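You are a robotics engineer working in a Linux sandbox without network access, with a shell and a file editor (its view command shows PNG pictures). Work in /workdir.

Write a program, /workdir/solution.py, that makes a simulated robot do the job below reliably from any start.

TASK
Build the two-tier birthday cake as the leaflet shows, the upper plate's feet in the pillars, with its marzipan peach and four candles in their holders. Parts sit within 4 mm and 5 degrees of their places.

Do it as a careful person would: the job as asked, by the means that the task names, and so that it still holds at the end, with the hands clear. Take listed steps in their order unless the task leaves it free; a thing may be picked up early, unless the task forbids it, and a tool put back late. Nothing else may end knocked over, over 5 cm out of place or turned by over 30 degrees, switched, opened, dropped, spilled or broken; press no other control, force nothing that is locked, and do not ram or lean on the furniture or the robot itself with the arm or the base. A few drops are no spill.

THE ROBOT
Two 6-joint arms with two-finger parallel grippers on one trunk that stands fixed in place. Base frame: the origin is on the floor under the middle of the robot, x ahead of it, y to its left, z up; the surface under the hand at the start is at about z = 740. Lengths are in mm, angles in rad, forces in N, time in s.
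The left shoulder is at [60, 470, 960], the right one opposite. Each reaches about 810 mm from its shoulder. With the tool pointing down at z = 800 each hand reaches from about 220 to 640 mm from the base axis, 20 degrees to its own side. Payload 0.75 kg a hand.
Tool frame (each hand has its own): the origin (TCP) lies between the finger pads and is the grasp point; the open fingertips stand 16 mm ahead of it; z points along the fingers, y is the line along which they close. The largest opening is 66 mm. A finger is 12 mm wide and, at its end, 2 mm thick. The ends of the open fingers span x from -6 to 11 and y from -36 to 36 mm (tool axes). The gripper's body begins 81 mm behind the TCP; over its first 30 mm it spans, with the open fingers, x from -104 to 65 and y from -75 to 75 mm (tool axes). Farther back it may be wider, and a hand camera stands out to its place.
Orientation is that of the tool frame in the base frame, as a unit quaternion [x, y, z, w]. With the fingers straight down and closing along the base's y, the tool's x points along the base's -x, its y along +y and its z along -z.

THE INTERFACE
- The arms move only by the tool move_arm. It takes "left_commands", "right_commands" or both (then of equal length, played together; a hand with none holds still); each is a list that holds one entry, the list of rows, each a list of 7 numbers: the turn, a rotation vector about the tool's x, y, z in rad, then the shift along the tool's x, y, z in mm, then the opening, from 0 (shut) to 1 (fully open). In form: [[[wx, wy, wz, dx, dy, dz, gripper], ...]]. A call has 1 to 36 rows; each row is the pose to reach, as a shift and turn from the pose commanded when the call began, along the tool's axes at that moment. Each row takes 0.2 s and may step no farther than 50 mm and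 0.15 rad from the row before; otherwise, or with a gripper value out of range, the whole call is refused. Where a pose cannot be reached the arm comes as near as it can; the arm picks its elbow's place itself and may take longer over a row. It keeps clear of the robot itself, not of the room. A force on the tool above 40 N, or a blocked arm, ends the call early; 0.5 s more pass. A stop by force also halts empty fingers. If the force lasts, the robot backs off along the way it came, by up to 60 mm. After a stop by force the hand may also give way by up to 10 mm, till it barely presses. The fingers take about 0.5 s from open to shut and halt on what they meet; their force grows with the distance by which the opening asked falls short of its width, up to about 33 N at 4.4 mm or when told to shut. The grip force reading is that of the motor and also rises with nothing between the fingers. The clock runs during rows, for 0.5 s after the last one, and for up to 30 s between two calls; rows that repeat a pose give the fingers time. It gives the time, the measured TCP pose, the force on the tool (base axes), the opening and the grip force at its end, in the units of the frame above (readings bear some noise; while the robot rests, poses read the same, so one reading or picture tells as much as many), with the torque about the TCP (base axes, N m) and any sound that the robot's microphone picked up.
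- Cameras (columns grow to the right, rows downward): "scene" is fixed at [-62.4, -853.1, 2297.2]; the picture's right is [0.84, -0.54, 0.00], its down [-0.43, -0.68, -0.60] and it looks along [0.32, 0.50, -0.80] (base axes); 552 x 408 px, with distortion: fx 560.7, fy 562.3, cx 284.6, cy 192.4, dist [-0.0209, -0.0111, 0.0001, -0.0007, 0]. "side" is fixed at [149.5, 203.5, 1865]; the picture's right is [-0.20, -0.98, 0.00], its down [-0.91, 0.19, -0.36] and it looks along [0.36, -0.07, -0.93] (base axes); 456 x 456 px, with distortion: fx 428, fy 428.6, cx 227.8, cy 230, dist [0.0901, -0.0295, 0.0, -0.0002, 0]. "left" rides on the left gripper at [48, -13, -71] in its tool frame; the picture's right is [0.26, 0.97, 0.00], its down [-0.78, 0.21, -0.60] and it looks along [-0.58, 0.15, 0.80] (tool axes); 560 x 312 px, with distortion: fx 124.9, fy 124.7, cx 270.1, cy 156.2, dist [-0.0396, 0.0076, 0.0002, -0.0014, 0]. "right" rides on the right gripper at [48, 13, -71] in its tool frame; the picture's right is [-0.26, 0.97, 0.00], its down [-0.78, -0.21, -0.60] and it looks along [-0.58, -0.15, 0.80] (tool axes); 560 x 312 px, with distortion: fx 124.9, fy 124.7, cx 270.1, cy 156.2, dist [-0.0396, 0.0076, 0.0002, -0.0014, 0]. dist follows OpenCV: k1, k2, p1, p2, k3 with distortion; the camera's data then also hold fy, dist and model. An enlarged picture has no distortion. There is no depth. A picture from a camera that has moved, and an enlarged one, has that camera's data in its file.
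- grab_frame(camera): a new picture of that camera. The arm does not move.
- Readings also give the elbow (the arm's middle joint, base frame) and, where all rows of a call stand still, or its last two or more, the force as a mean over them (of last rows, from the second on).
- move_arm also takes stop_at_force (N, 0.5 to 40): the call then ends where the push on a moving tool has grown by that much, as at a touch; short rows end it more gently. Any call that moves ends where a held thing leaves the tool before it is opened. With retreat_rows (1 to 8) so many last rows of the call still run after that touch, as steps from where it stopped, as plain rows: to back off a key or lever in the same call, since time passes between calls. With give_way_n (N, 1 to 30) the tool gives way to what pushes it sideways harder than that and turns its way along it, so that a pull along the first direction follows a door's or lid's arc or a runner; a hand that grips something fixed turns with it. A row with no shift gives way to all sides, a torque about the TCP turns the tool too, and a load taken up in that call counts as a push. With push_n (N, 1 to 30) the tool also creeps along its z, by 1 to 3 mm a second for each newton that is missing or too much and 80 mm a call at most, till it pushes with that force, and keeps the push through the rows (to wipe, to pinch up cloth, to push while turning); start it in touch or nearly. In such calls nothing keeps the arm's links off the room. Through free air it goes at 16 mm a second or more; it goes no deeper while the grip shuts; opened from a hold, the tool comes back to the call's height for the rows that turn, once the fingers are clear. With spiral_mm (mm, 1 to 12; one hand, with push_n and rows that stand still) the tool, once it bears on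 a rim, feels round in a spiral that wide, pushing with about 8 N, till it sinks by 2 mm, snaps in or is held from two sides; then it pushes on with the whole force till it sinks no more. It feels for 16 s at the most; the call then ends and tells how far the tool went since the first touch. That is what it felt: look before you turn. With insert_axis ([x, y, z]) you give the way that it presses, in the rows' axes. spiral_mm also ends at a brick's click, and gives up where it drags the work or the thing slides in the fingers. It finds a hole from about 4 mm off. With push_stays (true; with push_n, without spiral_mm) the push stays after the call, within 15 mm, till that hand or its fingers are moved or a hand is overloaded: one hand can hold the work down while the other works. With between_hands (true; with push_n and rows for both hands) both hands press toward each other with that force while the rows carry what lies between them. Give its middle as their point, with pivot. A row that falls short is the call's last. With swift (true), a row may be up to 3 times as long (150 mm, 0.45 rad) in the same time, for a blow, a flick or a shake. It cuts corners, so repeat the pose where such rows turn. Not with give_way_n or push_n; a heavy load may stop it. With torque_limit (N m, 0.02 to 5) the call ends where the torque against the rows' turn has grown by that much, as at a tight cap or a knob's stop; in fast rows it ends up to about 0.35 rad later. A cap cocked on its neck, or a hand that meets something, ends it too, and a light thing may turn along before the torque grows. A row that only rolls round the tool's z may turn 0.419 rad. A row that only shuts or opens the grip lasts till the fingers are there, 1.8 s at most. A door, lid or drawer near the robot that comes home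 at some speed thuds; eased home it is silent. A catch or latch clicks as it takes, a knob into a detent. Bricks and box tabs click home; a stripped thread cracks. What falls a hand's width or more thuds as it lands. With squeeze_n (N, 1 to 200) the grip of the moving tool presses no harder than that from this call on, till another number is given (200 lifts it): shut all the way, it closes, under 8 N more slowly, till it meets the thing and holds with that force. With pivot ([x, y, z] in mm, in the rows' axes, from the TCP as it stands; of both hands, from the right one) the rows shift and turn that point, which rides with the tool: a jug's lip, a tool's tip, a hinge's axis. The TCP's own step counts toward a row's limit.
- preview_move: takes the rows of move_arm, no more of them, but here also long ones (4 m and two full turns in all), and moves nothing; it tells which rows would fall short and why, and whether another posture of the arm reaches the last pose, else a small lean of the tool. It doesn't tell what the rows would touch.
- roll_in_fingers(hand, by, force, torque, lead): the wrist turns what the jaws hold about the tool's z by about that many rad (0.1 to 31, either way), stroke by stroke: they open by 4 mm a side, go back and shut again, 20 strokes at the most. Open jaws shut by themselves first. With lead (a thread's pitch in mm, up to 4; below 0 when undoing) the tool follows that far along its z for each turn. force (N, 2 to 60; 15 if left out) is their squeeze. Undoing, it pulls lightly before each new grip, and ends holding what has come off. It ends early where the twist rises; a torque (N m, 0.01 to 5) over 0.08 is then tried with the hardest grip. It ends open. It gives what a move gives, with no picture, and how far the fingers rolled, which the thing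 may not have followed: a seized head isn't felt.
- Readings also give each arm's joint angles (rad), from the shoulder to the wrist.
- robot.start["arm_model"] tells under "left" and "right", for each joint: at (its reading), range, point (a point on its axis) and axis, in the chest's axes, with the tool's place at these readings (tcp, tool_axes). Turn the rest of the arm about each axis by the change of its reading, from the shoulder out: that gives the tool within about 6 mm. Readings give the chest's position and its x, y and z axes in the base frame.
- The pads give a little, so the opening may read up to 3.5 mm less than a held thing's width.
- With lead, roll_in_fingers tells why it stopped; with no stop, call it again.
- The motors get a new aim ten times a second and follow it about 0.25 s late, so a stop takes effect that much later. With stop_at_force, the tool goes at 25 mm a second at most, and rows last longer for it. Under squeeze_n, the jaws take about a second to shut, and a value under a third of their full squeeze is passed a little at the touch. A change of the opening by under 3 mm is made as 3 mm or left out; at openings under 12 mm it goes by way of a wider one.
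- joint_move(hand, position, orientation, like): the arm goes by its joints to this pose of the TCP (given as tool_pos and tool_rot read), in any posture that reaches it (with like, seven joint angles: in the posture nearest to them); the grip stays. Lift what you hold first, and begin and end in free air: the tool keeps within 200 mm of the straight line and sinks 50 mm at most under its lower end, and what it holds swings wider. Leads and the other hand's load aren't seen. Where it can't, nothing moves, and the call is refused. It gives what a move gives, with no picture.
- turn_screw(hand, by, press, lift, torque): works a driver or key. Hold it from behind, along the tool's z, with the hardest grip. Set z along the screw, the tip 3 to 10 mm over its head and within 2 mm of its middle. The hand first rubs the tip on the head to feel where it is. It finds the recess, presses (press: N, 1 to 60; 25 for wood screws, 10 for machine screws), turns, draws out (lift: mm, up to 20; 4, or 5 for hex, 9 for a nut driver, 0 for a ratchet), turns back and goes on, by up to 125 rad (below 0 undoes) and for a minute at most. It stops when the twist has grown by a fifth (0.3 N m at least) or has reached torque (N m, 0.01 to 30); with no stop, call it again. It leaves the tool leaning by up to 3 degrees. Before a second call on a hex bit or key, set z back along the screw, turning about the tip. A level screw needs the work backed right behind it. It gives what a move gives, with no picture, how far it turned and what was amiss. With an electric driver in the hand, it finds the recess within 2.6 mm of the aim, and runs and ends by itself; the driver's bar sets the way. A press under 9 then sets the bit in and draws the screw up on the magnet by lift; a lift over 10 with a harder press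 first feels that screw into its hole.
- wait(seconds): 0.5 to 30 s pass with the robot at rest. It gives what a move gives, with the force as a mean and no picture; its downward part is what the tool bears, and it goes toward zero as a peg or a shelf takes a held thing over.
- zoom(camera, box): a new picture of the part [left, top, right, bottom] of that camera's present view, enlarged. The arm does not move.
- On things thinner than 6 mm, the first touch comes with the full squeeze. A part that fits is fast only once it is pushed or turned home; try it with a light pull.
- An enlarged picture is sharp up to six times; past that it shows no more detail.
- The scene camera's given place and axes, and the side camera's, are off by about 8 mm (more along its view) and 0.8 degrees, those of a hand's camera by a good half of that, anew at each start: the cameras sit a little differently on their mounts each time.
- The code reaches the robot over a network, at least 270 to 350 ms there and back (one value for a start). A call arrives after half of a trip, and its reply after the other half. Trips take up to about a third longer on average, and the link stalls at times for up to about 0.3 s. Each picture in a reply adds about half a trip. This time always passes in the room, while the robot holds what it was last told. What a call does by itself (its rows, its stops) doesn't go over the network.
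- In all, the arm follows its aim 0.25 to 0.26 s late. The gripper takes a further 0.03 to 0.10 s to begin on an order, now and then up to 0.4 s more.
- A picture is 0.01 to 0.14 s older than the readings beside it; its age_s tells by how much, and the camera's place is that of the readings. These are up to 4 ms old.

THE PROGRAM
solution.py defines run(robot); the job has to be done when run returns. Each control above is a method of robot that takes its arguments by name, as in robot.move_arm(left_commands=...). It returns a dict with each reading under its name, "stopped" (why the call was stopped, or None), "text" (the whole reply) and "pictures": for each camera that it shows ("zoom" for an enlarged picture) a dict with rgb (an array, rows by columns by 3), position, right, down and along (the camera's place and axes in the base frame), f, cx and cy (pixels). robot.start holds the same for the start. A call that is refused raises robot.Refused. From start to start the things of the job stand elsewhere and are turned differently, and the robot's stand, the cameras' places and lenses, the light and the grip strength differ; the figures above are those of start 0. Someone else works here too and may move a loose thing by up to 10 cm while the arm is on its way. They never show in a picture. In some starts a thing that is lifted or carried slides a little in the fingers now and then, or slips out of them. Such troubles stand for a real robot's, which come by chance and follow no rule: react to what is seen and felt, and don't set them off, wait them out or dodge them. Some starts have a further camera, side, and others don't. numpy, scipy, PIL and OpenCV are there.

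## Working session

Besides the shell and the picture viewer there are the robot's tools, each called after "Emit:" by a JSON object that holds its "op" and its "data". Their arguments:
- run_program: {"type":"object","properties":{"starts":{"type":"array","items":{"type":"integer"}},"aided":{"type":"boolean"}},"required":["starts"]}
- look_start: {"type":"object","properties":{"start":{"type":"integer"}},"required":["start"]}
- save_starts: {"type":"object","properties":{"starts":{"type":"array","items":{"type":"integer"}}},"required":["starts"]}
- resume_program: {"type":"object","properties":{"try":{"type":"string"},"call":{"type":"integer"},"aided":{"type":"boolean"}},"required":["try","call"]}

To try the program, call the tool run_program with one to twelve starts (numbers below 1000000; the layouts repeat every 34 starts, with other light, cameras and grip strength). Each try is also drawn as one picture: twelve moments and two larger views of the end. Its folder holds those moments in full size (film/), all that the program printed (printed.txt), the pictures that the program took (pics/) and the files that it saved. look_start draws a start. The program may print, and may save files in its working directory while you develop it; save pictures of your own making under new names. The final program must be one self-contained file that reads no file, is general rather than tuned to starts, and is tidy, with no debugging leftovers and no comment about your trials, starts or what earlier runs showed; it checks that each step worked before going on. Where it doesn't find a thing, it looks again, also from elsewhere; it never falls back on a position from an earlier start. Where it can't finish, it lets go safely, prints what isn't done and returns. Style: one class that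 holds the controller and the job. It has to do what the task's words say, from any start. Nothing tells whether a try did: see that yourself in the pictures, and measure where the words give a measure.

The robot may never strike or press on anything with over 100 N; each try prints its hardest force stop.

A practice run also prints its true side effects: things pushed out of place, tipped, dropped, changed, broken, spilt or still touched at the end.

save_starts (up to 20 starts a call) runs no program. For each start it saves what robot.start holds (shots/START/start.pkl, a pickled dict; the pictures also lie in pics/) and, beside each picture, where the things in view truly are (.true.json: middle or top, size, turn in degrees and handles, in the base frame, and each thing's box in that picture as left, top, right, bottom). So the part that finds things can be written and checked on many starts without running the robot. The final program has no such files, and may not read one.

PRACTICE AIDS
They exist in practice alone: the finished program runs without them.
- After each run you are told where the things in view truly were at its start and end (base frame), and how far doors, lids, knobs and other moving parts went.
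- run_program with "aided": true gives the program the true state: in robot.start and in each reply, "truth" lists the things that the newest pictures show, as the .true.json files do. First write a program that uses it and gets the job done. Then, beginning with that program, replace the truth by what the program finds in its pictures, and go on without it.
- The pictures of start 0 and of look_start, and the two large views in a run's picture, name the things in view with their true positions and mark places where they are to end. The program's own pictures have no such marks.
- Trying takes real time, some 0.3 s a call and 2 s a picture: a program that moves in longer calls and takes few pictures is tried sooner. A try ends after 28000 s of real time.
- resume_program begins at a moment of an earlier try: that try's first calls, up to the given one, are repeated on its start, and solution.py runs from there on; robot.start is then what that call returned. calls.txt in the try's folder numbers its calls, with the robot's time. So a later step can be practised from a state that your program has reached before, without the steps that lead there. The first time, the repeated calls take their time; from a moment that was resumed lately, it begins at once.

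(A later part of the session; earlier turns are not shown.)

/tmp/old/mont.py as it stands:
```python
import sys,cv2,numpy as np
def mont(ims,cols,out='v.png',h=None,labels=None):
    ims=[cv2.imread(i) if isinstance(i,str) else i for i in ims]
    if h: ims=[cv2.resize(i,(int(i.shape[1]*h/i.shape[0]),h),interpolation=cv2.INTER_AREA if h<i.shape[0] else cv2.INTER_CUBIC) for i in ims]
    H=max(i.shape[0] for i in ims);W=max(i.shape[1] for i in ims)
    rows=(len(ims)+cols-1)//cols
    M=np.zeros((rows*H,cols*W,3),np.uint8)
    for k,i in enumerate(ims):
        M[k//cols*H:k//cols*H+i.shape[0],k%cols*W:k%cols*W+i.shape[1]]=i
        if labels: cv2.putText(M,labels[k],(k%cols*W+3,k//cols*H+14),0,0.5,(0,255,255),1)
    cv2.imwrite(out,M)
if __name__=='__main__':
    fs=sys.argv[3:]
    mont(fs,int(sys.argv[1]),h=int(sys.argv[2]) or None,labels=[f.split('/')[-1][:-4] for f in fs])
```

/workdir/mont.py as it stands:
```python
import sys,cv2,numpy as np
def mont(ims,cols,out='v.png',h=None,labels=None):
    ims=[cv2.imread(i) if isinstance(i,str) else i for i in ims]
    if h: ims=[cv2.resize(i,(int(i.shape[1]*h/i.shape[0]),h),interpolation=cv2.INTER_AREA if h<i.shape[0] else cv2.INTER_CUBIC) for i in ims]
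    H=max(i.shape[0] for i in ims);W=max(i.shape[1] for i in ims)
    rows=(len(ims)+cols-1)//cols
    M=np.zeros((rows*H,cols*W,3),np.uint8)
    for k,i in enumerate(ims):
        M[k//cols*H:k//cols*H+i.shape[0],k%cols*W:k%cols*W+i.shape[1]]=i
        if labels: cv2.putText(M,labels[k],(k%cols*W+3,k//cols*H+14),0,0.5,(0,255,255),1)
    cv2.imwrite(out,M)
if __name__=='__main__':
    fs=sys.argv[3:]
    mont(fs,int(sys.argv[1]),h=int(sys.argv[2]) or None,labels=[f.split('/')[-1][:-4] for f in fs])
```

```bash
cd /workdir; cp cake.py solution.py; cat lg.sh; sed -n 1,140p runs/060_start132/log.txt | grep -v FORCE | cut -c1-190
```

```text
#!/bin/bash
# lg.sh RUN FROM TO [grep -v pattern]
awk -v a=$2 -v b=$3 '{n=$1;sub("#","",n); if(n+0>=a && n+0<=b) print}' runs/$1/log.txt | grep -v "split\|MARK${4:+\\|$4}" | sed 's/RuntimeError//; s/ v[0-9]* / /; s/  */ /g' | cut -c1-140
#122 v30 calibrated 26 0.36 [array([529.1 ,  25.91]), array([619.94, 354.08])]
#193 v44  f0 study peach [631.5, -58.9, 752.6] t71.3@6 [0.68 0.75] d [ 1.5  0.2 -0.4]
#193 v44  f1 study peach [631.5, -58.9, 752.6] t71.2@6 [0.68 0.75] d [-0.  -0.   0.1]
#203 v46  f2 study holder [459.4, -437.1, 746.8] t8.0@90 [0.4  0.12] d [ 1.9 -0.5 -0.7]
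#203 v46  f3 study holder [460.0, -435.6, 748.2] t88.8@-120 [0.43 0.47] d [0.1 0.  0. ]
#206 v47  f4 study holder [459.4, -436.4, 747.7] t4.1@174 [0.42 0.08 0.21] d [1.9 0.2 0.2]
#206 v47  f5 study holder [459.9, -435.7, 748.3] t89.4@-120 [0.42 0.47 0.37] d [-0.  0. -0.]
#214 v49  f6 study holder [425.9, -331.8, 746.6] t44.4@88 [0.23 0.22] d [-1.6  2.3 -0.9]
#214 v49  f7 study holder [426.4, -333.1, 747.6] t90.5@-178 [0.51 0.55] d [-0. -0.  0.]
#221 v51  f8 study holder [388.1, -340.2, 745.2] t25.0@25 [0.23 0.12] d [ 0.6  1.4 -2.3]
#221 v51  f9 study holder [387.3, -342.2, 748.1] t89.5@-161 [0.53 0.49] d [ 0. -0. -0.]
#228 v53  f10 study holder [494.1, -404.6, 746.2] t47.3@-26 [0.15 0.27] d [-0.9 -0.5 -1.3]
#228 v53  f11 study holder [495.5, -405.7, 748.4] t90.2@-106 [0.45 0.46] d [ 0. -0. -0.]
#228 v53 surveyed {'candle block': [500.4, -245.0], 'pillar block': [450.0, 230.0], 'leaflet': [652.0, -307.8]}
#228 v53 MARK 499 s cpu 64
#250 v57 PICK pillar left [464.6, 262.5, 838.0] t0.0@0 worth 4.56 w16.0 slope 35 inpart 35 head -130 camup False
#257 v58  f12 pick pillar [465.1, 262.1, 838.5] t0.0@-0 [0.62] d [ 0.4 -0.4  0.5]
#261 v58   at [ 0.1 -0.5 -0.6] 0.2
#263 v58  gap 16.4 33.2
#268 v58 INSERT pillar 3 head -66 [571.22 -16.82 822.  ] [ 0.66  0.87  1.04  0.87  0.51 -1.14]
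#277 v60  seat slid [ 0.2 -0.1] trims [ 0.4 -0.5  0.5] [-0.1 -0.  -0.2] [0.45 0.7 ]
#282 v62  f13 sight_load pillar [570.8, -17.5, 927.3] t0.9@166 [0.7  0.62] d [ 0.2 -0.6  0.2]
#287 v64  f14 sight_load pillar [571.8, -16.8, 929.3] t0.6@-112 [0.63 0.62] d [-0.3 -1.   0.2]
#292 v64   at [ 0.1 -0.   0.2] 0.1
#293 v64   at [0.4 0.2 0.9] 0.2
#294 v64   at [ 0.5 -0.2  1.7] 0.4
#295 v64   at [ 0.6 -0.2  2. ] 0.4
#296 v64   at [0.2 0.3 0.7] 0.2
#299 v66  f15 sight_load pillar [571.6, -16.0, 887.6] t0.7@-18 [0.71 0.65] d [0.6 0.2 0.1]
#299 v66  release [571.5, -16.5, 859.9] t0.0@168
#306 v68  f16 confirm pillar [571.7, -16.1, 851.8] t0.7@-70 [0.65 0.67] d [0.3 0.8 1.8]
#306 v68 MARK 637 s cpu 78
#306 v68 PICK pillar left [482.1, 215.6, 838.0] t0.0@0 worth 4.59 w16.0 slope 25 inpart 25 head -112 camup False
#313 v69  f17 pick pillar [482.6, 215.5, 837.7] t0.0@-0 [0.57] d [ 0.5 -0.1 -0.3]
#316 v69   at [-0.   0.1 -0.9] 0.3
#318 v69  gap 14.6 32.6
#325 v69 INSERT pillar 0 head -78 [572.03  67.95 822.  ] [ 0.44  0.8   1.29  1.4   0.81 -1.88]
#336 v71  seat slid [0.4 0.2] trims [-0.1  0.2 -0.2] [0.3 0.1 0.5] [0.52 0.79]
#341 v73  f18 sight_load pillar [572.1, 68.3, 928.6] t0.7@-128 [0.72 0.63] d [0.2 0.1 0.5]
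#347 v73   at [-0.1  0.3 -0.6] 0.2
#348 v73   at [-0.5  0.1  0.1] 0.3
#349 v73   at [-0.4  0.   0.1] 0.2
#350 v73   at [ 0.2  0.  -0.9] 0.1
#351 v73   at [ 0.2 -0.3  1.5] 0.3
#354 v75  f19 sight_load pillar [572.0, 67.5, 887.1] t0.4@-76 [0.62 0.64] d [ 0.1 -0.4 -1. ]
#354 v75  release [572.3, 68.1, 860.5] t0.2@174
#361 v77  f20 confirm pillar [572.3, 67.8, 850.3] t0.2@-176 [0.59 0.69] d [-0.1 -0.3  0.3]
#361 v77 MARK 722 s cpu 83
#361 v77 PICK pillar left [417.8, 245.0, 838.0] t0.0@0 worth 4.59 w16.0 slope 25 inpart 25 head -130 camup False
#368 v78  f21 pick pillar [416.7, 245.3, 841.4] t0.0@-0 [0.5] d [-1.1  0.2  3.4]
#372 v78   at [-0.4 -0.   0.3] 0.2
#374 v78  gap 17.6 33.2
#380 v78 INSERT pillar 2 head -90 [486.92 -16.09 822.  ] [ 0.62  0.8   1.29  1.38  0.84 -1.88]
#392 v80  seat slid [0.1 0.8] trims [0. 0. 0.] [-0.1 -0.  -0.1] [0.41 0.74]
#397 v82  f22 sight_load pillar [487.5, -15.8, 926.2] t1.2@-64 [0.62 0.64] d [ 0.2 -0.9 -3.3]
#402 v84  f23 sight_load pillar [486.2, -14.2, 928.0] t0.9@24 [0.67 0.62] d [0.4 0.4 0.1]
#407 v84   at [-0.4  0.2 -1. ] 0.4
#408 v84   at [-0.5  0.1 -0.2] 0.3
#409 v84   at [0.1 0.  0.9] 0.2
#410 v84   at [0.2 0.3 1.1] 0.2
#411 v84   at [0.  0.  0.6] 0.2
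#414 v86  f24 sight_load pillar [486.3, -15.5, 887.7] t0.2@-145 [0.72 0.69] d [-0.3 -0.4 -0.2]
#414 v86  release [486.7, -15.2, 860.2] t0.2@-45
#421 v88  f25 confirm pillar [487.9, -16.5, 850.2] t8.3@-143 [0.27 0.3 ] d [ 0.9 -1.2  0.2]
#433 v90  f26 study pillar [485.4, -11.1, 848.8] t11.8@157 [0.34 0.34] d [-2.5  5.4 -1.4]
#433 v90  f27 study pillar [479.3, -55.7, 830.1] t83.4@-64 [0.37 0.28] d [ 0.  0. -0.]
#438 v91  f28 study pillar [484.8, -12.9, 850.8] t13.5@138 [0.3  0.33 0.24] d [-3.2  3.6  0.6]
#438 v91  f29 study pillar [477.7, -56.9, 832.6] t81.3@-65 [0.36 0.22 0.29] d [-0. -0.  0.]
#442 v92  f30 study pillar [483.5, -9.8, 853.2] t33.2@100 [0.43 0.4  0.17 0.48] d [-4.4  6.7  3.1]
#442 v92  f31 study pillar [483.4, -5.0, 850.7] t39.7@91 [0.25 0.37 0.27 0.29] d [-0.6  0.5 -0.6]
#442 v92 SETBACK RuntimeError('the pillar is not home in its seat') ['fill', 'insert']
#442 v92 MARK 852 s cpu 95
#459 v94  track large cake [-0.09 -0.87  0.    0.17] [0.68 0.61]
#459 v94  f32 confirm pillar [571.6, -16.6, 849.4] t0.0@0 [0.7  0.74] d [-0.3  0.1 -0.6]
#459 v94  f33 confirm pillar [572.2, 67.4, 849.6] t0.0@0 [0.7  0.68] d [-0.  -0.8 -0.4]
#459 v94  f34 inspect pillar [486.4, -16.1, 850.9] t0.0@0 [0.19 0.69] d [-0.7  0.2  0.9]
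#459 v94  f35 inspect pillar [486.4, 71.6, 853.5] t0.0@0 [0.25 0.17] d [-1.   3.   3.5]
#537 v112  f36 study pillar [360.6, -654.1, 750.2] t82.7@-62 [0.08 0.07] d [ 0.6  0.  -0.3]
#537 v112  f37 study pillar [471.9, -734.6, 798.8] t98.4@14 [0.59 0.24] d [ 0.  -0.1 -0.1]
#541 v113  f38 study pillar [359.7, -654.9, 750.9] t123.8@146 [0.16 0.02 0.  ] d [-0.3 -0.8  0.4]
#541 v113  f39 study pillar [416.5, -731.4, 809.5] t80.7@-178 [0.52 0.23 0.25] d [ 2.   0.5 -0.2]
#546 v114  f40 study pillar [359.9, -653.6, 750.2] t81.3@-61 [0.09 0.06 0.   0.09] d [-0.1  0.4 -0.3]
#546 v114  f41 study pillar [432.0, -741.3, 745.4] t91.9@159 [0.37 0.32 0.39 0.32] d [ 0. -0.  0.]
#560 v116  f42 study pillar [596.5, 339.8, 849.2] t50.5@-61 [0.29 0.22] d [ 1.5 -1.1  5.7]
#560 v116  f43 study pillar [586.3, 399.9, 818.5] t85.7@180 [0.25 0.42] d [-0. -0.  0.]
#565 v117  f44 study pillar [592.8, 340.5, 828.5] t55.5@-97 [0.21 0.27 0.38] d [ -2.2  -0.4 -15. ]
#565 v117  f45 study pillar [550.1, 363.9, 821.0] t94.5@-145 [0.28 0.27 0.35] d [-0.   0.1 -0. ]
#571 v118  f46 study pillar [595.9, 340.9, 849.4] t47.0@-65 [0.26 0.23 0.12 0.25] d [ 0.9 -0.   5.9]
#571 v118  f47 study pillar [576.6, 338.1, 836.0] t88.7@-105 [0.29 0.19 0.25 0.3 ] d [ 0.1  0.  -0.1]
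#578 v120  f48 study pillar [617.4, 345.1, 837.4] t30.2@63 [0.3  0.07] d [-0.1 -0.8 -6.1]
#578 v120  f49 study pillar [576.7, 326.3, 806.7] t86.9@-99 [0.3  0.23] d [0.  0.8 0.2]
#582 v121  f50 study pillar [619.4, 345.3, 839.8] t44.0@107 [0.24 0.07 0.21] d [ 1.9 -0.6 -3.7]
#582 v121  f51 study pillar [585.6, 320.3, 792.7] t85.0@-83 [0.22 0.25 0.3 ] d [-0.  0.  0.]
#587 v122  f52 study pillar [618.8, 345.6, 843.5] t7.7@-60 [0.22 0.03 0.03 0.27] d [ 1.3 -0.3  0. ]
#587 v122  f53 study pillar [570.6, 351.5, 840.6] t77.4@-128 [0.26 0.19 0.27 0.31] d [-1.8 -0.5 -0.4]
#594 v124  f54 study pillar [567.3, 391.1, 800.6] t1.1@40 [0.16 0.24] d [-0.2  0.2  1.1]
#594 v124  f55 study pillar [561.9, 383.0, 778.2] t87.4@-142 [0.31 0.35] d [0.1 0.  0. ]
#598 v125  f56 study pillar [567.4, 391.1, 801.0] t20.2@46 [0.14 0.22 0.23] d [-0.1  0.2  1.5]
#598 v125  f57 study pillar [559.9, 388.1, 788.6] t81.3@106 [0.32 0.23 0.49] d [ 0. -0.  0.]
#604 v126  f58 study pillar [568.6, 392.0, 800.5] t20.9@45 [0.14 0.21 0.23 0.18] d [1.1 1.1 1. ]
#604 v126  f59 study pillar [581.6, 394.6, 776.6] t97.5@78 [0.27 0.23 0.48 0.3 ] d [ 1.1  3.  -0.2]
#611 v128  f60 study pillar [436.2, 272.3, 795.2] t26.4@-159 [0.38 0.23] d [-1.3  1.3  4.7]
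#611 v128  f61 study pillar [406.2, 259.5, 776.0] t87.4@-156 [0.29 0.32] d [ 0.1 -0.2 -0.6]
#615 v129  f62 study pillar [437.3, 272.5, 796.3] t25.4@-159 [0.38 0.23 0.06] d [-0.2  1.6  5.8]
#615 v129  f63 study pillar [405.9, 258.2, 780.5] t90.1@-156 [0.22 0.32 0.4 ] d [-0.  0. -0.]
#619 v130  f64 study pillar [439.7, 274.7, 792.8] t24.6@19 [0.21 0.2  0.11 0.35] d [2.2 3.8 2.3]
#619 v130  f65 study pillar [453.9, 276.9, 780.6] t89.3@18 [0.26 0.27 0.3  0.25] d [ 0.1 -0.5  0.5]
#630 v132  f66 study pillar [464.0, -219.9, 767.9] t82.4@86 [0.36 0.3 ] d [ 1.5 -0.8 -8.6]
#630 v132  f67 study pillar [459.8, -180.7, 793.2] t81.4@88 [0.36 0.22] d [-0.  -0.   0.1]
#635 v133  f68 study pillar [463.7, -220.2, 769.5] t87.9@88 [0.37 0.24 0.29] d [ 1.2 -1.1 -7. ]
#635 v133  f69 study pillar [527.0, -227.4, 785.6] t84.1@-95 [0.46 0.14 0.45] d [0. 0. 0.]
#640 v134  f70 study pillar [463.5, -222.6, 769.6] t88.1@-87 [0.35 0.17 0.33 0.35] d [ 1.  -3.5 -6.9]
#640 v134  f71 study pillar [520.4, -227.4, 792.4] t86.4@-95 [0.36 0.26 0.33 0.34] d [-0.1 -0.1 -0. ]
#649 v136  f72 study pillar [412.5, -580.7, 752.2] t80.9@-3 [0.43 0.25] d [-0.   3.4  1.7]
#649 v136  f73 study pillar [451.5, -577.3, 735.5] t91.4@2 [0.51 0.33] d [0. 0. 0.]
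#654 v137  f74 study pillar [414.1, -583.9, 750.8] t80.8@-6 [0.38 0.25 0.28] d [1.6 0.2 0.3]
#654 v137  f75 study pillar [329.5, -578.8, 732.6] t93.7@179 [0.49 0.36 0.31] d [ 1.4 -0.2  0.3]
#658 v138  f76 study pillar [415.6, -579.1, 746.0] t85.7@-1 [0.48 0.3  0.29 0.3 ] d [ 3.1  5.  -4.5]
#658 v138  f77 study pillar [405.4, -578.3, 730.6] t94.6@1 [0.5  0.33 0.29 0.27] d [ 0.2 -0.1  0. ]
#672 v140  f78 study pillar [396.1, 257.8, 785.5] t88.8@-157 [0.41 0.25] d [-3.9 -0.6 -5. ]
#672 v140  f79 study pillar [444.5, 277.2, 785.9] t85.2@21 [0.32 0.25] d [-0. -0. -0.]
#677 v141  f80 study pillar [401.8, 259.1, 789.3] t8.7@61 [0.15 0.16 0.07] d [ 1.8  0.7 -1.2]
#677 v141  f81 study pillar [399.4, 256.2, 779.4] t91.7@-156 [0.35 0.26 0.25] d [ 0.1  0.  -0.1]
#680 v142  f82 study pillar [402.2, 255.6, 783.6] t29.2@85 [0.1  0.25 0.11 0.14] d [ 2.2 -2.8 -6.9]
#680 v142  f83 study pillar [390.2, 237.1, 760.8] t91.5@110 [0.21 0.43 0.41 0.23] d [ 0.  -0.  -0.1]
#680 v142 PICK pillar left [433.3, 198.2, 838.0] t0.0@0 worth 4.59 w16.0 slope 25 inpart 25 head -123 camup False
#685 v143  f84 pick pillar [433.1, 198.3, 837.4] t0.0@-0 [0.58] d [-0.2  0.1 -0.6]
#691 v143   at [0.  0.1 0.5] 0.3
#693 v143  gap 14.4 33.2
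#699 v143 INSERT pillar 2 head -90 [487.02 -16.25 822.  ] [ 0.62  0.8   1.29  1.38  0.84 -1.88]
#710 v145  seat slid [-2.6  2.6] trims [0. 0. 0.] [0.4 0.  0.8] [0.29 0.39]
#715 v147  f85 sight_load pillar [488.2, -10.9, 931.4] t7.5@-97 [0.71 0.61] d [ 0.4 -0.8  2.5]
```

```bash
cd /workdir; cat pc.py; cat fits.py; ls -la runs/060_start132/state.pkl; python3 pc.py 060_start132 3 300 408-460
```

```text
"pc.py RUN COLS H call... : the zoom pictures taken at these calls"
import sys,glob,re
from mont import mont
run=sys.argv[1]
zs=[int(l.split()[0]) for l in open(f'runs/{run}/calls.txt') if l.split()[3]=='zoom']
fs=sorted(glob.glob(f'runs/{run}/pics/*_zoom.png'),key=lambda f:int(f.split('/')[-1].split('_')[0]))
m=dict(zip(zs,fs));print(len(zs),len(fs))
cs=[]
for a in sys.argv[4:]:
    lo,hi=map(int,(a.split('-')*2)[:2]);cs+=[z for z in zs if lo<=z<=hi and z in m]
mont([m[c] for c in cs],int(sys.argv[2]),h=int(sys.argv[3]),labels=[str(c) for c in cs])
from off import *
s=load(sys.argv[1]);ims=[];lab=[]
for i in sys.argv[4:]:
    kind,ids,F,F0,tag=s.fits[int(i)]
    for j in ids:
        sh=OUTLINES[kind] if kind in PARTS else np.vstack([OUTLINES['plate']]+[rim(DARK,h,3.9,12) for h in HOLES[kind].points])
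        im=draw(s.views[j],sh,F);c=int(np.clip(project(s.views[j],F[:3,3])[0],180,380))
        ims.append(im[:,c-180:c+180]);lab.append(f'f{i} v{j} {tag} {s.views[j].camera}')
mont(ims,int(sys.argv[2]),h=int(sys.argv[3]),labels=lab)
-rw-r--r-- 1 agent agent 242088154 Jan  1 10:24 runs/060_start132/state.pkl
424 424
```

View /workdir/v.png

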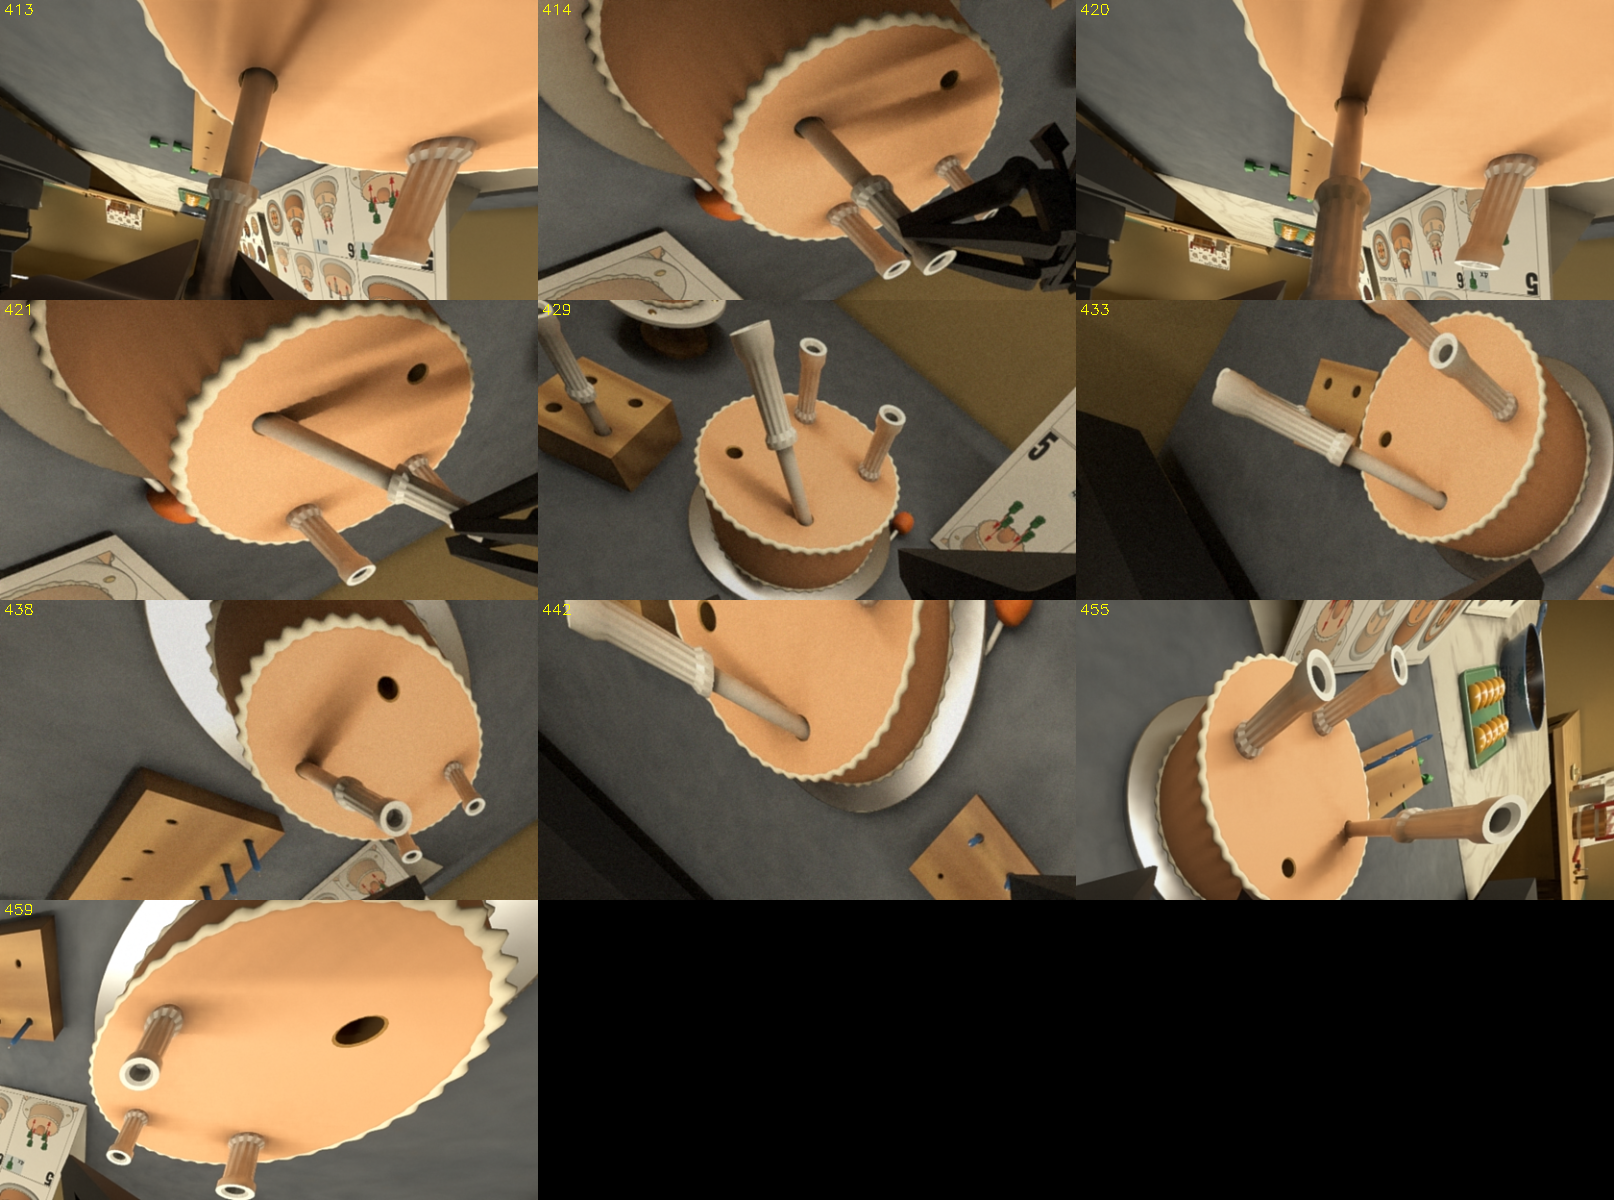

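```bash
cd /workdir; sed -n 410,424p runs/060_start132/calls.txt | cut -c1-420; ls runs/060_start132 | head -30; python3 pc.py 060_start132 2 440 413-421
```

```text
410 539.7 s joint_move
411 540.7 s joint_move
412 541.8 s joint_move
413 542.1 s zoom
414 542.5 s zoom
415 545.0 s move_arm
416 546.1 s joint_move
417 547.1 s joint_move
418 548.2 s joint_move
419 549.2 s joint_move
420 549.6 s zoom
421 550.0 s zoom
422 552.2 s joint_move
423 553.6 s joint_move
424 555.0 s joint_move
calls.txt
film
film.png
log.txt
m1133.pkl
m1204.pkl
m1269.pkl
m1559.pkl
m1624.pkl
m1876.pkl
m1927.pkl
m1984.pkl
m2219.pkl
m2237.pkl
m228.pkl
m306.pkl
m361.pkl
m442.pkl
m738.pkl
m773.pkl
m834.pkl
pics
printed.txt
solution.py
state.pkl
424 424
```

View /workdir/v.png

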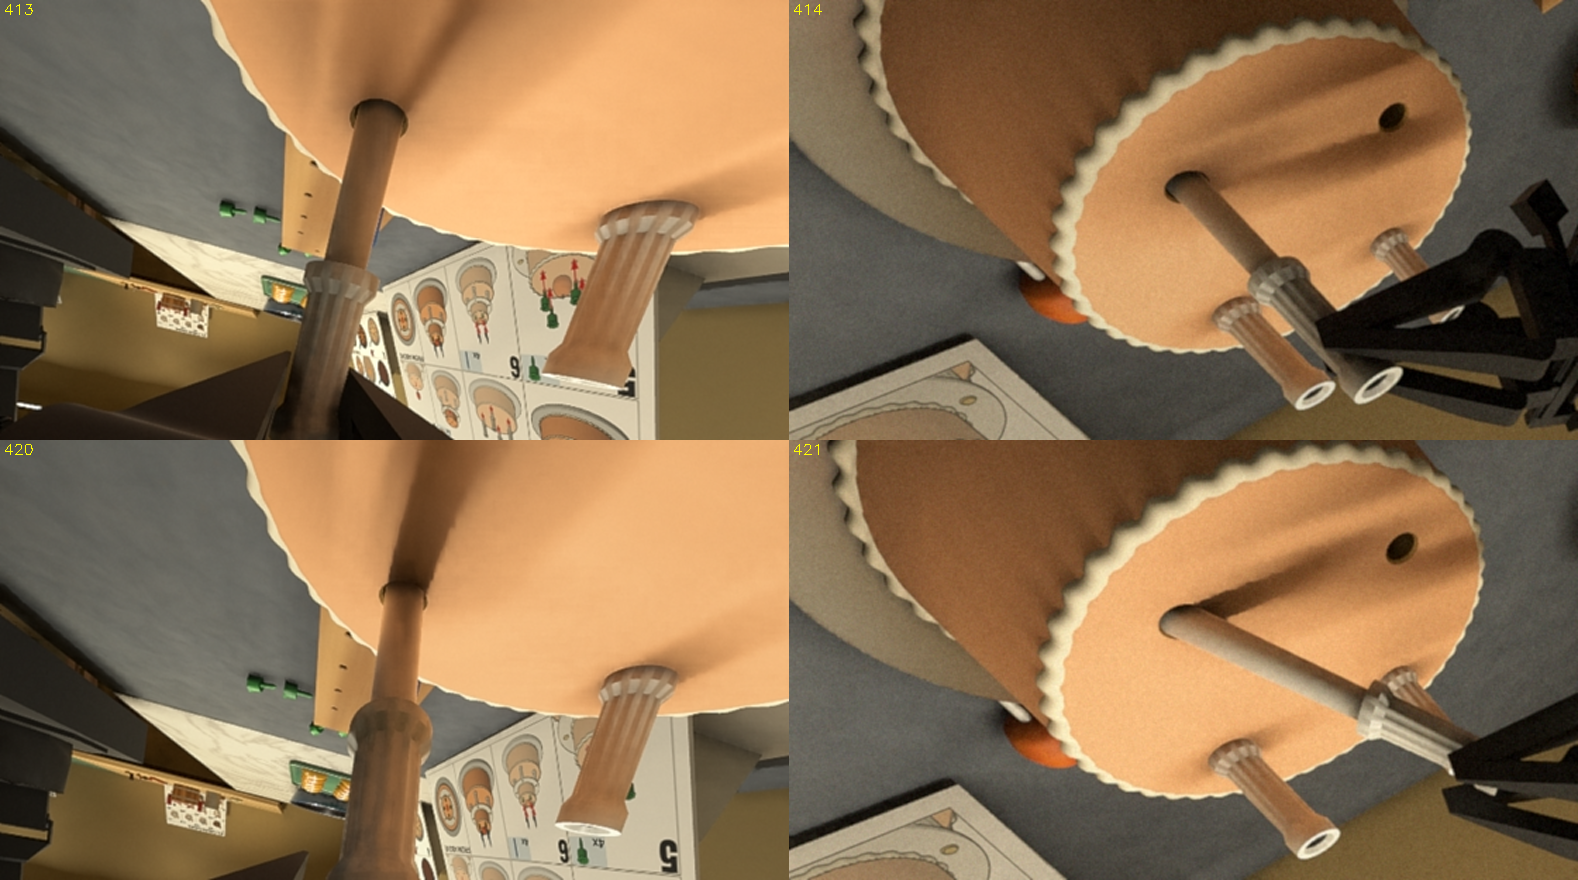

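```bash
cd /workdir; cat > solution.py <<'E'
def run(robot):
    r = robot.start
    print({k: r[k] for k in ('time', 'stopped', 'left_finger_gap', 'left_grip_force', 'left_tool_pos')})
    print([t for t in r.get('truth', []) if 'pillar' in str(t)[:40]])
    r = robot.wait(seconds=1.5)
    print({k: r[k] for k in ('time', 'stopped', 'left_finger_gap', 'left_grip_force', 'left_tool_pos')})
    r = robot.grab_frame(camera='scene')
    print([str(t)[:130] for t in r['truth'] if 'cake pillar' in str(t)[:40]])
E
```

```text
(no output)
```

Emit:
{"op": "resume_program", "data": {"try": "060_start132", "call": 415, "aided": true}}

```text
start 132: the program ran to its end; ended at 548 s after 2 calls; force stops 0; side effects: pc pillar is still touched; picture: runs/061_start132/film.png
truly, at the start (base frame, mm): cake pillar middle [416.0, 248.0, 803.0], turned -69.0 degrees; cake pillar middle [434.0, 201.0, 803.0], turned -69.0 degrees; cake pillar middle [463.0, 266.0, 803.0], turned -69.0 degrees; cake pillar middle [481.0, 219.0, 803.0], turned -69.0 degrees; small cake middle [617.0, 359.0, 804.0], turned -92.0 degrees; candle holder middle [467.0, -424.0, 748.0], turned -29.0 degrees; birthday candle middle [525.0, -153.0, 776.0], turned -89.0 degrees; candle holder middle [501.0, -393.0, 748.0], turned -16.0 degrees; birthday candle middle [526.0, -198.0, 776.0], turned -89.0 degrees; candle holder middle [398.0, -336.0, 748.0], turned -70.0 degrees; birthday candle middle [527.0, -243.0, 776.0], turned -89.0 degrees; candle holder middle [438.0, -329.0, 747.0], turned -87.0 degrees; birthday candle middle [528.0, -288.0, 776.0], turned -89.0 degrees; marzipan peach middle [623.0, -55.0, 749.0], turned 88.0 degrees; pillar block middle [448.0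, 234.0, 760.0], turned -69.0 degrees; large cake middle [529.0, 30.0, 781.0], turned -90.0 degrees
truly, at the end (base frame, mm): cake pillar middle [488.0, -12.0, 854.0], turned -27.0 degrees; cake pillar middle [432.0, 202.0, 803.0], turned -68.0 degrees; cake pillar middle [572.0, -12.0, 815.0], turned 0.0 degrees; cake pillar middle [572.0, 72.0, 815.0], turned -35.0 degrees; small cake middle [617.0, 359.0, 804.0], turned -92.0 degrees; candle holder middle [467.0, -424.0, 748.0], turned -29.0 degrees; birthday candle middle [525.0, -153.0, 776.0], turned -89.0 degrees; candle holder middle [501.0, -393.0, 748.0], turned -16.0 degrees; birthday candle middle [526.0, -198.0, 776.0], turned -89.0 degrees; candle holder middle [398.0, -336.0, 748.0], turned -70.0 degrees; birthday candle middle [527.0, -243.0, 776.0], turned -89.0 degrees; candle holder middle [438.0, -329.0, 747.0], turned -87.0 degrees; birthday candle middle [528.0, -288.0, 776.0], turned -89.0 degrees; marzipan peach middle [623.0, -55.0, 749.0], turned 88.0 degrees; large cake middle [529.0, 30.0, 781.0], turned -90.0 degrees; candle block middle [502.0, -241.0, 753.0], turned -89.0 degrees
{'time': 545.0, 'stopped': None, 'left_finger_gap': 24.7, 'left_grip_force': 0.1, 'left_tool_pos': [479.1, -8.1, 892.5]}
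[{'name': 'cake pillar', 'centre': [488.0, -12.0, 853.0], 'size': [21.0, 21.0, 114.0], 'yaw': -27.0, 'tilt': 2, 'foot_top_z': [796.0, 911.0]}, {'name': 'cake pillar', 'centre': [432.0, 202.0, 803.0], 'size': [21.0, 21.0, 114.0], 'yaw': -68.0, 'tilt': 0, 'foot_top_z': [746.0, 860.0]}, {'name': 'cake pillar', 'centre': [572.0, -12.0, 815.0], 'size': [21.0, 21.0, 114.0], 'yaw': 0.0, 'tilt': 0, 'foot_top_z': [758.0, 872.0]}, {'name': 'cake pillar', 'centre': [572.0, 72.0, 815.0], 'size': [21.0, 21.0, 114.0], 'yaw': -35.0, 'tilt': 0, 'foot_top_z': [758.0, 872.0]}]
{'time': 547.3, 'stopped': None, 'left_finger_gap': 24.7, 'left_grip_force': 0.1, 'left_tool_pos': [479.1, -8.0, 892.6]}
["{'name': 'cake pillar', 'centre': [488.0, -12.0, 854.0], 'size': [21.0, 21.0, 114.0], 'yaw': -27.0, 'tilt': 2, 'foot_top_z': [796.", "{'name': 'cake pillar', 'centre': [432.0, 202.0, 803.0], 'size': [21.0, 21.0, 114.0], 'yaw': -68.0, 'tilt': 0, 'foot_top_z': [746.", "{'name': 'cake pillar', 'centre': [572.0, -12.0, 815.0], 'size': [21.0, 21.0, 114.0], 'yaw': 0.0, 'tilt': 0, 'foot_top_z': [758.0,", "{'name': 'cake pillar', 'centre': [572.0, 72.0, 815.0], 'size': [21.0, 21.0, 114.0], 'yaw': -35.0, 'tilt': 0, 'foot_top_z': [758.0"]
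```

```bash
cd /workdir; cp cake.py solution.py; ./lg.sh 060_start132 699 1280 "study\|  at" | cut -c1-130; sed -n 1,140p src/30_solids.py | grep -n "def hand_beads" -A28
```

```text
#699 INSERT pillar 2 head -90 [487.02 -16.25 822. ] [ 0.62 0.8 1.29 1.38 0.84 -1.88]
#710 seat slid [-2.6 2.6] trims [0. 0. 0.] [0.4 0. 0.8] [0.29 0.39]
#715 f85 sight_load pillar [488.2, -10.9, 931.4] t7.5@-97 [0.71 0.61] d [ 0.4 -0.8 2.5]
#720 f86 sight_load pillar [487.9, -9.7, 928.5] t7.1@-84 [0.64 0.63] d [ 0.2 0.3 -0.3]
#725 f87 sight_load pillar [483.9, -14.0, 929.4] t11.1@-85 [0.62 0.64] d [ 0.2 -0.4 0.4]
#738 f88 sight_load pillar [484.3, -13.9, 911.6] t14.6@-86 [0.54 0.63] d [-0. 0.7 -0.4]
#738 SETBACK ('the pillar does not go into its seat') ['fill', 'insert']
#758 track large cake [ 2.49 -3.24 0. 0.37] [0.68 0.47]
#758 f89 confirm pillar [571.6, -16.6, 850.4] t0.0@0 [0.72 0.62] d [-0.5 0.4 0.4]
#758 f90 confirm pillar [572.1, 67.6, 849.1] t0.0@0 [0.71 0.64] d [ 0.3 -0.3 -0.9]
#758 INSERT pillar 2 head -22 [487.18 -17.16 822. ] [ 1.07 0.87 1.53 -2.35 1.02 2.62]
#773 SETBACK ('the large cake is not where it was') ['fill', 'insert', 'sight_seat']
#790 track large cake [-0.59 1.21 0. 0.69] [0.49 0.6 ]
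#790 f91 confirm pillar [571.7, -16.4, 849.9] t0.0@0 [0.7 0.59] d [-0.3 -1.1 -0.1]
#790 f92 confirm pillar [571.7, 67.9, 849.8] t0.0@0 [0.69 0.66] d [ 0.9 -1.7 -0.2]
#790 INSERT pillar 2 head -22 [487.1 -16.46 822. ] [ 1.07 0.87 1.54 -2.35 1.02 2.62]
#806 seat slid [-2.5 -1.4] trims [0. 0. 0.] [0.1 0.4 0.8] [0.29 0.32]
#811 f93 sight_load pillar [484.0, -18.2, 930.6] t15.9@-20 [0.53 0.65] d [-0.4 -0.4 0. ]
#817 f94 sight_load pillar [480.1, -20.9, 928.8] t7.1@-19 [0.51 0.66] d [ 0.2 0.7 -0. ]
#822 f95 sight_load pillar [480.0, -22.1, 929.9] t6.0@-17 [0.54 0.63] d [ 0.2 0.1 -0.5]
#834 f96 sight_load pillar [484.9, -17.2, 909.3] t16.9@-26 [0.35 0.66] d [ 0.2 1.7 -1.4]
#834 SETBACK ('the pillar does not go into its seat') ['fill', 'insert']
#853 track large cake [ 2.95 1.17 0. -1.11] [0.37 0.59]
#853 f97 confirm pillar [570.9, -16.5, 850.1] t0.0@0 [0.65 0.69] d [-0.7 -0.3 0.1]
#853 f98 confirm pillar [571.6, 67.7, 850.2] t0.0@0 [0.63 0.64] d [-0.5 -0.9 0.2]
#871 release [296.2, 104.9, 752.3] t89.2@-85
#1082 PICK pillar right [297.4, 79.1, 750.4] t89.8@-93 worth 4.58 w16.0 slope 65 inpart 25 head 78 camup False
#1091 f149 pick pillar [297.3, 77.3, 750.2] t89.8@-93 [0.64] d [-0.1 -1.8 -0.1]
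#1096 gap 14.8 32.9
#1103 INSERT pillar 2 head -6 [486.77 -15.85 822. ] [ 1.09 0.85 1.19 -1.27 1.07 1.84]
#1115 seat slid [ 0.1 -0.5] trims [-0. -0.4 0.7] [-0.3 0.1 -0.3] [0.45 0.4 ]
#1120 f150 sight_load pillar [481.1, -8.4, 930.3] t1.2@-40 [0.62 0.58] d [ 1.3 1. -0.8]
#1133 f151 sight_load pillar [491.9, -20.3, 905.0] t7.0@-6 [0.71 0.7 ] d [-0.2 -0.7 2. ]
#1133 SETBACK ('the pillar does not go into its seat') ['fill', 'insert']
#1154 track large cake [ 1.93 -11.98 0. 4.53] [0.59 0.46]
#1154 f152 confirm pillar [576.3, -24.8, 850.0] t0.0@0 [0.68 0.43] d [-0.5 0.5 0. ]
#1154 f153 confirm pillar [570.3, 59.4, 849.3] t0.0@0 [0.72 0.58] d [-0.3 0. -0.7]
#1154 INSERT pillar 2 head -9 [492.25 -31.57 822. ] [ 1.08 0.83 1.22 -1.29 1.09 1.89]
#1173 seat slid [-0.5 -1.3] trims [-0.1 -0.7 1.3] [-0.3 0.2 -0.3] [0.42 0.45]
#1178 f154 sight_load pillar [492.6, -34.6, 931.2] t13.4@-12 [0.75 0.74] d [ 0.2 -0.7 3.5]
#1184 f155 sight_load pillar [491.5, -32.4, 930.2] t12.0@-7 [0.75 0.55] d [0.5 0.3 0.4]
#1191 f156 sight_load pillar [493.1, -33.6, 929.8] t13.8@-16 [0.75 0.53] d [ 0.4 -1.1 -0.3]
#1204 f157 sight_load pillar [493.1, -32.0, 911.1] t19.6@-12 [0.63 0.48] d [ 0.4 -0.7 0.5]
#1204 SETBACK ('the pillar does not go into its seat') ['fill', 'insert']
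#1226 track large cake [0.56 0.69 0. 0.37] [0.54 0.58]
#1226 f158 confirm pillar [576.6, -25.6, 849.5] t0.0@0 [0.68 0.58] d [-0.7 -0. -0.5]
#1226 f159 confirm pillar [569.4, 59.1, 849.4] t0.0@0 [0.64 0.56] d [-1. 0.1 -0.6]
#1226 INSERT pillar 2 head 43 [492.66 -32.44 822. ] [ 0.8 0.91 1.74 0.07 -1.33 -0.07]
#1244 seat slid [-1. 1.5] trims [ 0.2 -0.4 0.7] [0. 0. 0.] [0.44 0.19]
#1249 f160 sight_load pillar [491.3, -31.2, 927.3] t19.6@48 [0.68 0.44] d [-1. 0.1 -3.1]
#1256 f161 sight_load pillar [491.4, -31.9, 928.3] t11.9@38 [0.63 0.43] d [-0.4 -0.7 -0.2]
#1262 f162 sight_load pillar [493.2, -32.8, 932.4] t3.0@21 [0.61 0.42] d [ 0.8 -0.7 1.8]
#1269 REFUSED right [ 0.79 1.22 1.27 0.05 -1.8 -0.07] -> [ 0.79 1.23 1.25 0.05 -1.79 -0.08] [496.61 -41.46 921.29] [497.3 -38.55 9
#1269 REFUSED right [ 0.79 1.22 1.27 0.05 -1.8 -0.07] -> [ 0.79 1.23 1.25 0.05 -1.79 -0.08] [496.61 -41.46 921.29] [496.95 -37.96 
#1269 REFUSED right [ 0.79 1.22 1.27 0.05 -1.8 -0.07] -> [ 0.8 1.24 1.24 0.05 -1.79 -0.08] [496.61 -41.46 921.29] [496.25 -36.8 91
#1269 REFUSED right [ 0.79 1.22 1.27 0.05 -1.8 -0.07] -> [ 0.8 1.24 1.24 0.05 -1.79 -0.08] [496.61 -41.46 921.29] [496.25 -36.8 91
#1269 SETBACK ('the right arm would not move: it found no way there; nothing moved') ['fill', 'insert', 'line_up', 'glide', 'step'
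45:def hand_beads(gap, stroke=0.0):
46-    """Balls, as place and radius, on the fingers, their rail, the two camera housings and the wrist."""
47-    housing = [[x, y, z] for x, z in ((-100, -96), (-114, -120), (-75, -140), (-60, -115), (-80, -105), (-38, -95))
48-               for y in (-25, 0, 25)]
49-    points = np.vstack([finger_points(gap, stroke), housing,
50-                        np.transpose(grid([-20, 20], np.linspace(-76, 76, 9), [-73, -103])),
51-                        np.transpose(grid([42, 63], [-21, 0, 21], [-71, -92])),
52-                        np.transpose(grid([-35, 35], [-30, 0, 30], [-135, -165, -200, -230]))])
53-    return np.c_[points, 0.04 * (FINGERTIP - points[:, 2])]
54-
55-
56-def hand_boxes(gap):
57-    """The roots of the fingers, their rail, the two camera housings and the wrist."""
58-    roots = gap / 2 + 20
59-    return [box((-14, 14), (-roots, roots), (-73, -45)), box((-20, 20), (-76, 76), (-103, -73)),
60-            box((-110, 0), (-25, 25), (-135, -96)), box((0, 63), (-21, 21), (-92, -71)),
61-            box((-35, 35), (-30, 30), (-230, -103))]
62-
63-
64-def beads_of(solids):
65-    """Rows of balls, as place and radius, that fill round solids."""
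66-    return np.array([[*outward(solid.pose, offset * UP), solid.half[0]] for solid in solids
67-                     for offset in np.linspace(-1, 1, 5) * max(solid.half[-1] - solid.half[0], 0)])
68-
69-
70-def body_of(thing):
71-    return placed(thing.pose, SOLIDS[thing.kind])
72-
73-
```

```bash
cd /workdir; grep -h SETBACK runs/0[456]*/log.txt | sed "s/.*SETBACK //; s/\[.*//" | cut -c1-80 | sort | uniq -c | sort -rn | head -24; sed -n 1,50p src/10_geometry.py; cat off.py; cat > solution.py <<'E'
def run(robot):
    r = robot.move_arm(left_commands=[[[0,0,0,0,0,0,38/66]]*3])
    print({k: r[k] for k in ('time', 'stopped', 'left_finger_gap', 'left_grip_force', 'left_tool_pos')})
    r = robot.grab_frame(camera='scene')
    print([str(t)[:130] for t in r['truth'] if 'cake pillar' in str(t)[:40]][0])
E
```

```text
     39 RuntimeError('the left arm cannot follow the line') 
     20 RuntimeError('no holder is within reach') 
     18 RuntimeError('the candle does not go into its seat') 
     16 RuntimeError('the pillar does not go into its seat') 
      8 RuntimeError('the holder does not lie as it did') 
      8 RuntimeError('the candle is not home in its seat') 
      7 RuntimeError('the holder does not go into its seat') 
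      7 RuntimeError('no pillar is within reach') 
      5 there is no room to take the plate 
      5 there is no place to lay the peach down 
      4 RuntimeError('the right hand missed the candle') 
      3 RuntimeError('the small cake is not where it was') 
      3 RuntimeError('the right hand missed the holder') 
      3 RuntimeError('the pillar is not home in its seat') 
      3 RuntimeError('the large cake is not where it was') 
      3 RuntimeError('the candle does not lie as it did') 
      2 the holder does not lie as it did 
      2 RuntimeError('the right arm cannot follow the line') 
      2 RuntimeError('the pillar slipped out of the left hand') 
      2 RuntimeError('the pillar block was not found') 
      2 RuntimeError('the peach slipped out of the right hand') 
      2 RuntimeError('the holder slipped out of the right hand') 
      2 RuntimeError('the candle slipped out of the right hand') 
      2 RuntimeError('no hand can get at the pillar') 
"""Builds the two-tier birthday cake of the leaflet.

Lengths are in mm and angles in rad. Poses are 4 x 4 matrices in the base frame.
"""
import itertools
from types import SimpleNamespace as Record

import cv2
import numpy as np
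from scipy import ndimage
from scipy.optimize import least_squares
from scipy.sparse.csgraph import dijkstra
from scipy.spatial.transform import Rotation

UP = np.array([0.0, 0.0, 1.0])
TABLE = 740.0

# The arms. The third of the seven joint readings is a dummy.
JOINTS = [0, 1, 3, 4, 5, 6]
UPPER_ARM, FOREARM, HAND, ELBOW_BEND = 305.85, 300.0, 199.7, 0.196
FINGERTIP, PAD_MIDDLE, WIDEST = 15.3, 3.3, 66.0
CAMERA = np.array([48.0, 12.7, -71.0])
LEVERS = np.array([600.0, 600.0, 450.0, 200.0, 220.0, 120.0])  # how far a turn of each joint moves the hand
AMPLE = 25.0  # more room than this is not reckoned
SPARE = 9.0  # how much wider than a part the fingers open to take it
STANDOFF, LIFT = 40.0, 48.0  # how far behind and above a grasp the free air begins
THERE, BEHIND, ABOVE = range(3)
TRIES = 3  # after so many tries at its seat a part is laid down and taken anew
TIER = 49.0  # from the plate's underside to the top of the small cake
CLASP, GENTLE = 45.0, 8  # opening and greatest squeeze with which that tier is held
OVER_RIM, AT_RIM = (90, LIFT, 22, WIDEST), (90, -7, 22, WIDEST)  # where the hand comes to the plate; see under_plate
FRICTION = np.array([3.2, 20.0, 7.5, 4.0, 5.0, 4.0]) / 1000
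SCATTER = np.array([0.7, 0.7, 1.2, 2.0, 2.0, 2.5]) / 1000
SOFTNESS = np.array([0.0, 47.5, 19.0, 45.0, 45.0, 0.0]) / 1e6
# Expected size of an arm's errors: joint offsets, sag, shift and tilt of its foot, camera mount.
ARM_SPREAD = np.r_[0.01, 0.01, 0.01, 0.04, 0.05, 0.07, 0.01, 0.01, [8.0] * 3, 0.004, 0.004, [7.0] * 3, [0.007] * 3]


def ring(radius, count, first=0.0, height=0.0):
    """Points spaced evenly on a level circle."""
    angle = first + 2 * np.pi * np.arange(count) / count
    return np.c_[radius * np.cos(angle), radius * np.sin(angle), np.full(count, height)]


# Things that are known by the holes in their top; the origin of each is the middle of that top.
HOLES = {
    "large cake": Record(points=ring(60, 4, np.pi / 4), radius=7.7, top=822.0, size=75),
    "small cake": Record(points=np.vstack([ring(31, 4), np.zeros(3)]), radius=3.9, top=833.0, size=45),
}

from dev import *
from mont import mont
import glob
def load(run):
    d=pickle.load(open(glob.glob(f'/workdir/runs/{run}/state.pkl')[0],'rb'))
    s=Dev.__new__(Dev);s.__dict__.update(d)
    for v in s.views: v.rgb=v.rgb.astype(np.float32);v.logs=np.log(v.rgb+12)
    return s
def planeview(v,O,U,V,ur,vr,k,step,gamma=1):
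    a,b=np.meshgrid(np.arange(*ur,1/k),np.arange(*vr,1/k))
    uv=project(v,O+a[...,None]*U+b[...,None]*V).astype(np.float32)
    im=cv2.remap((255*(v.rgb[:,:,::-1]/255)**gamma).astype(np.uint8),uv[...,0],uv[...,1],cv2.INTER_CUBIC)
    for x in range(int(np.ceil(ur[0]/step))*step,ur[1],step): c=int(round((x-ur[0])*k));im[::5,c]=(0,255,255);cv2.putText(im,str(x),(c,im.shape[0]-3),0,.35,(0,255,255))
    for y in range(int(np.ceil(vr[0]/step))*step,vr[1],step): r=int(round((y-vr[0])*k));im[r,::5]=(0,255,255);cv2.putText(im,str(y),(0,r),0,.35,(0,255,255))
    return im

def draw(v,shape,F,im=None,col=(255,0,255)):
    im=v.rgb[:,:,::-1].astype(np.uint8).copy() if im is None else im
    got=[];old=cv2.remap
    def spy(a,m,*r,**k): got.append(m);return old(a,m,*r,**k)
    cv2.remap=spy;agreement(shape,v,F[None],0);cv2.remap=old
    for p in got[0][0]:
        if np.abs(p).max()<2000: cv2.circle(im,tuple(int(x) for x in (p*16).round()),16,col,-1,cv2.LINE_AA,4)
    return im

def mark(name):
    s=Dev.__new__(Dev);s.__dict__.update(pickle.load(open(f'/workdir/runs/{name}.pkl','rb')));s.views=[];s.fits=[];return s
```

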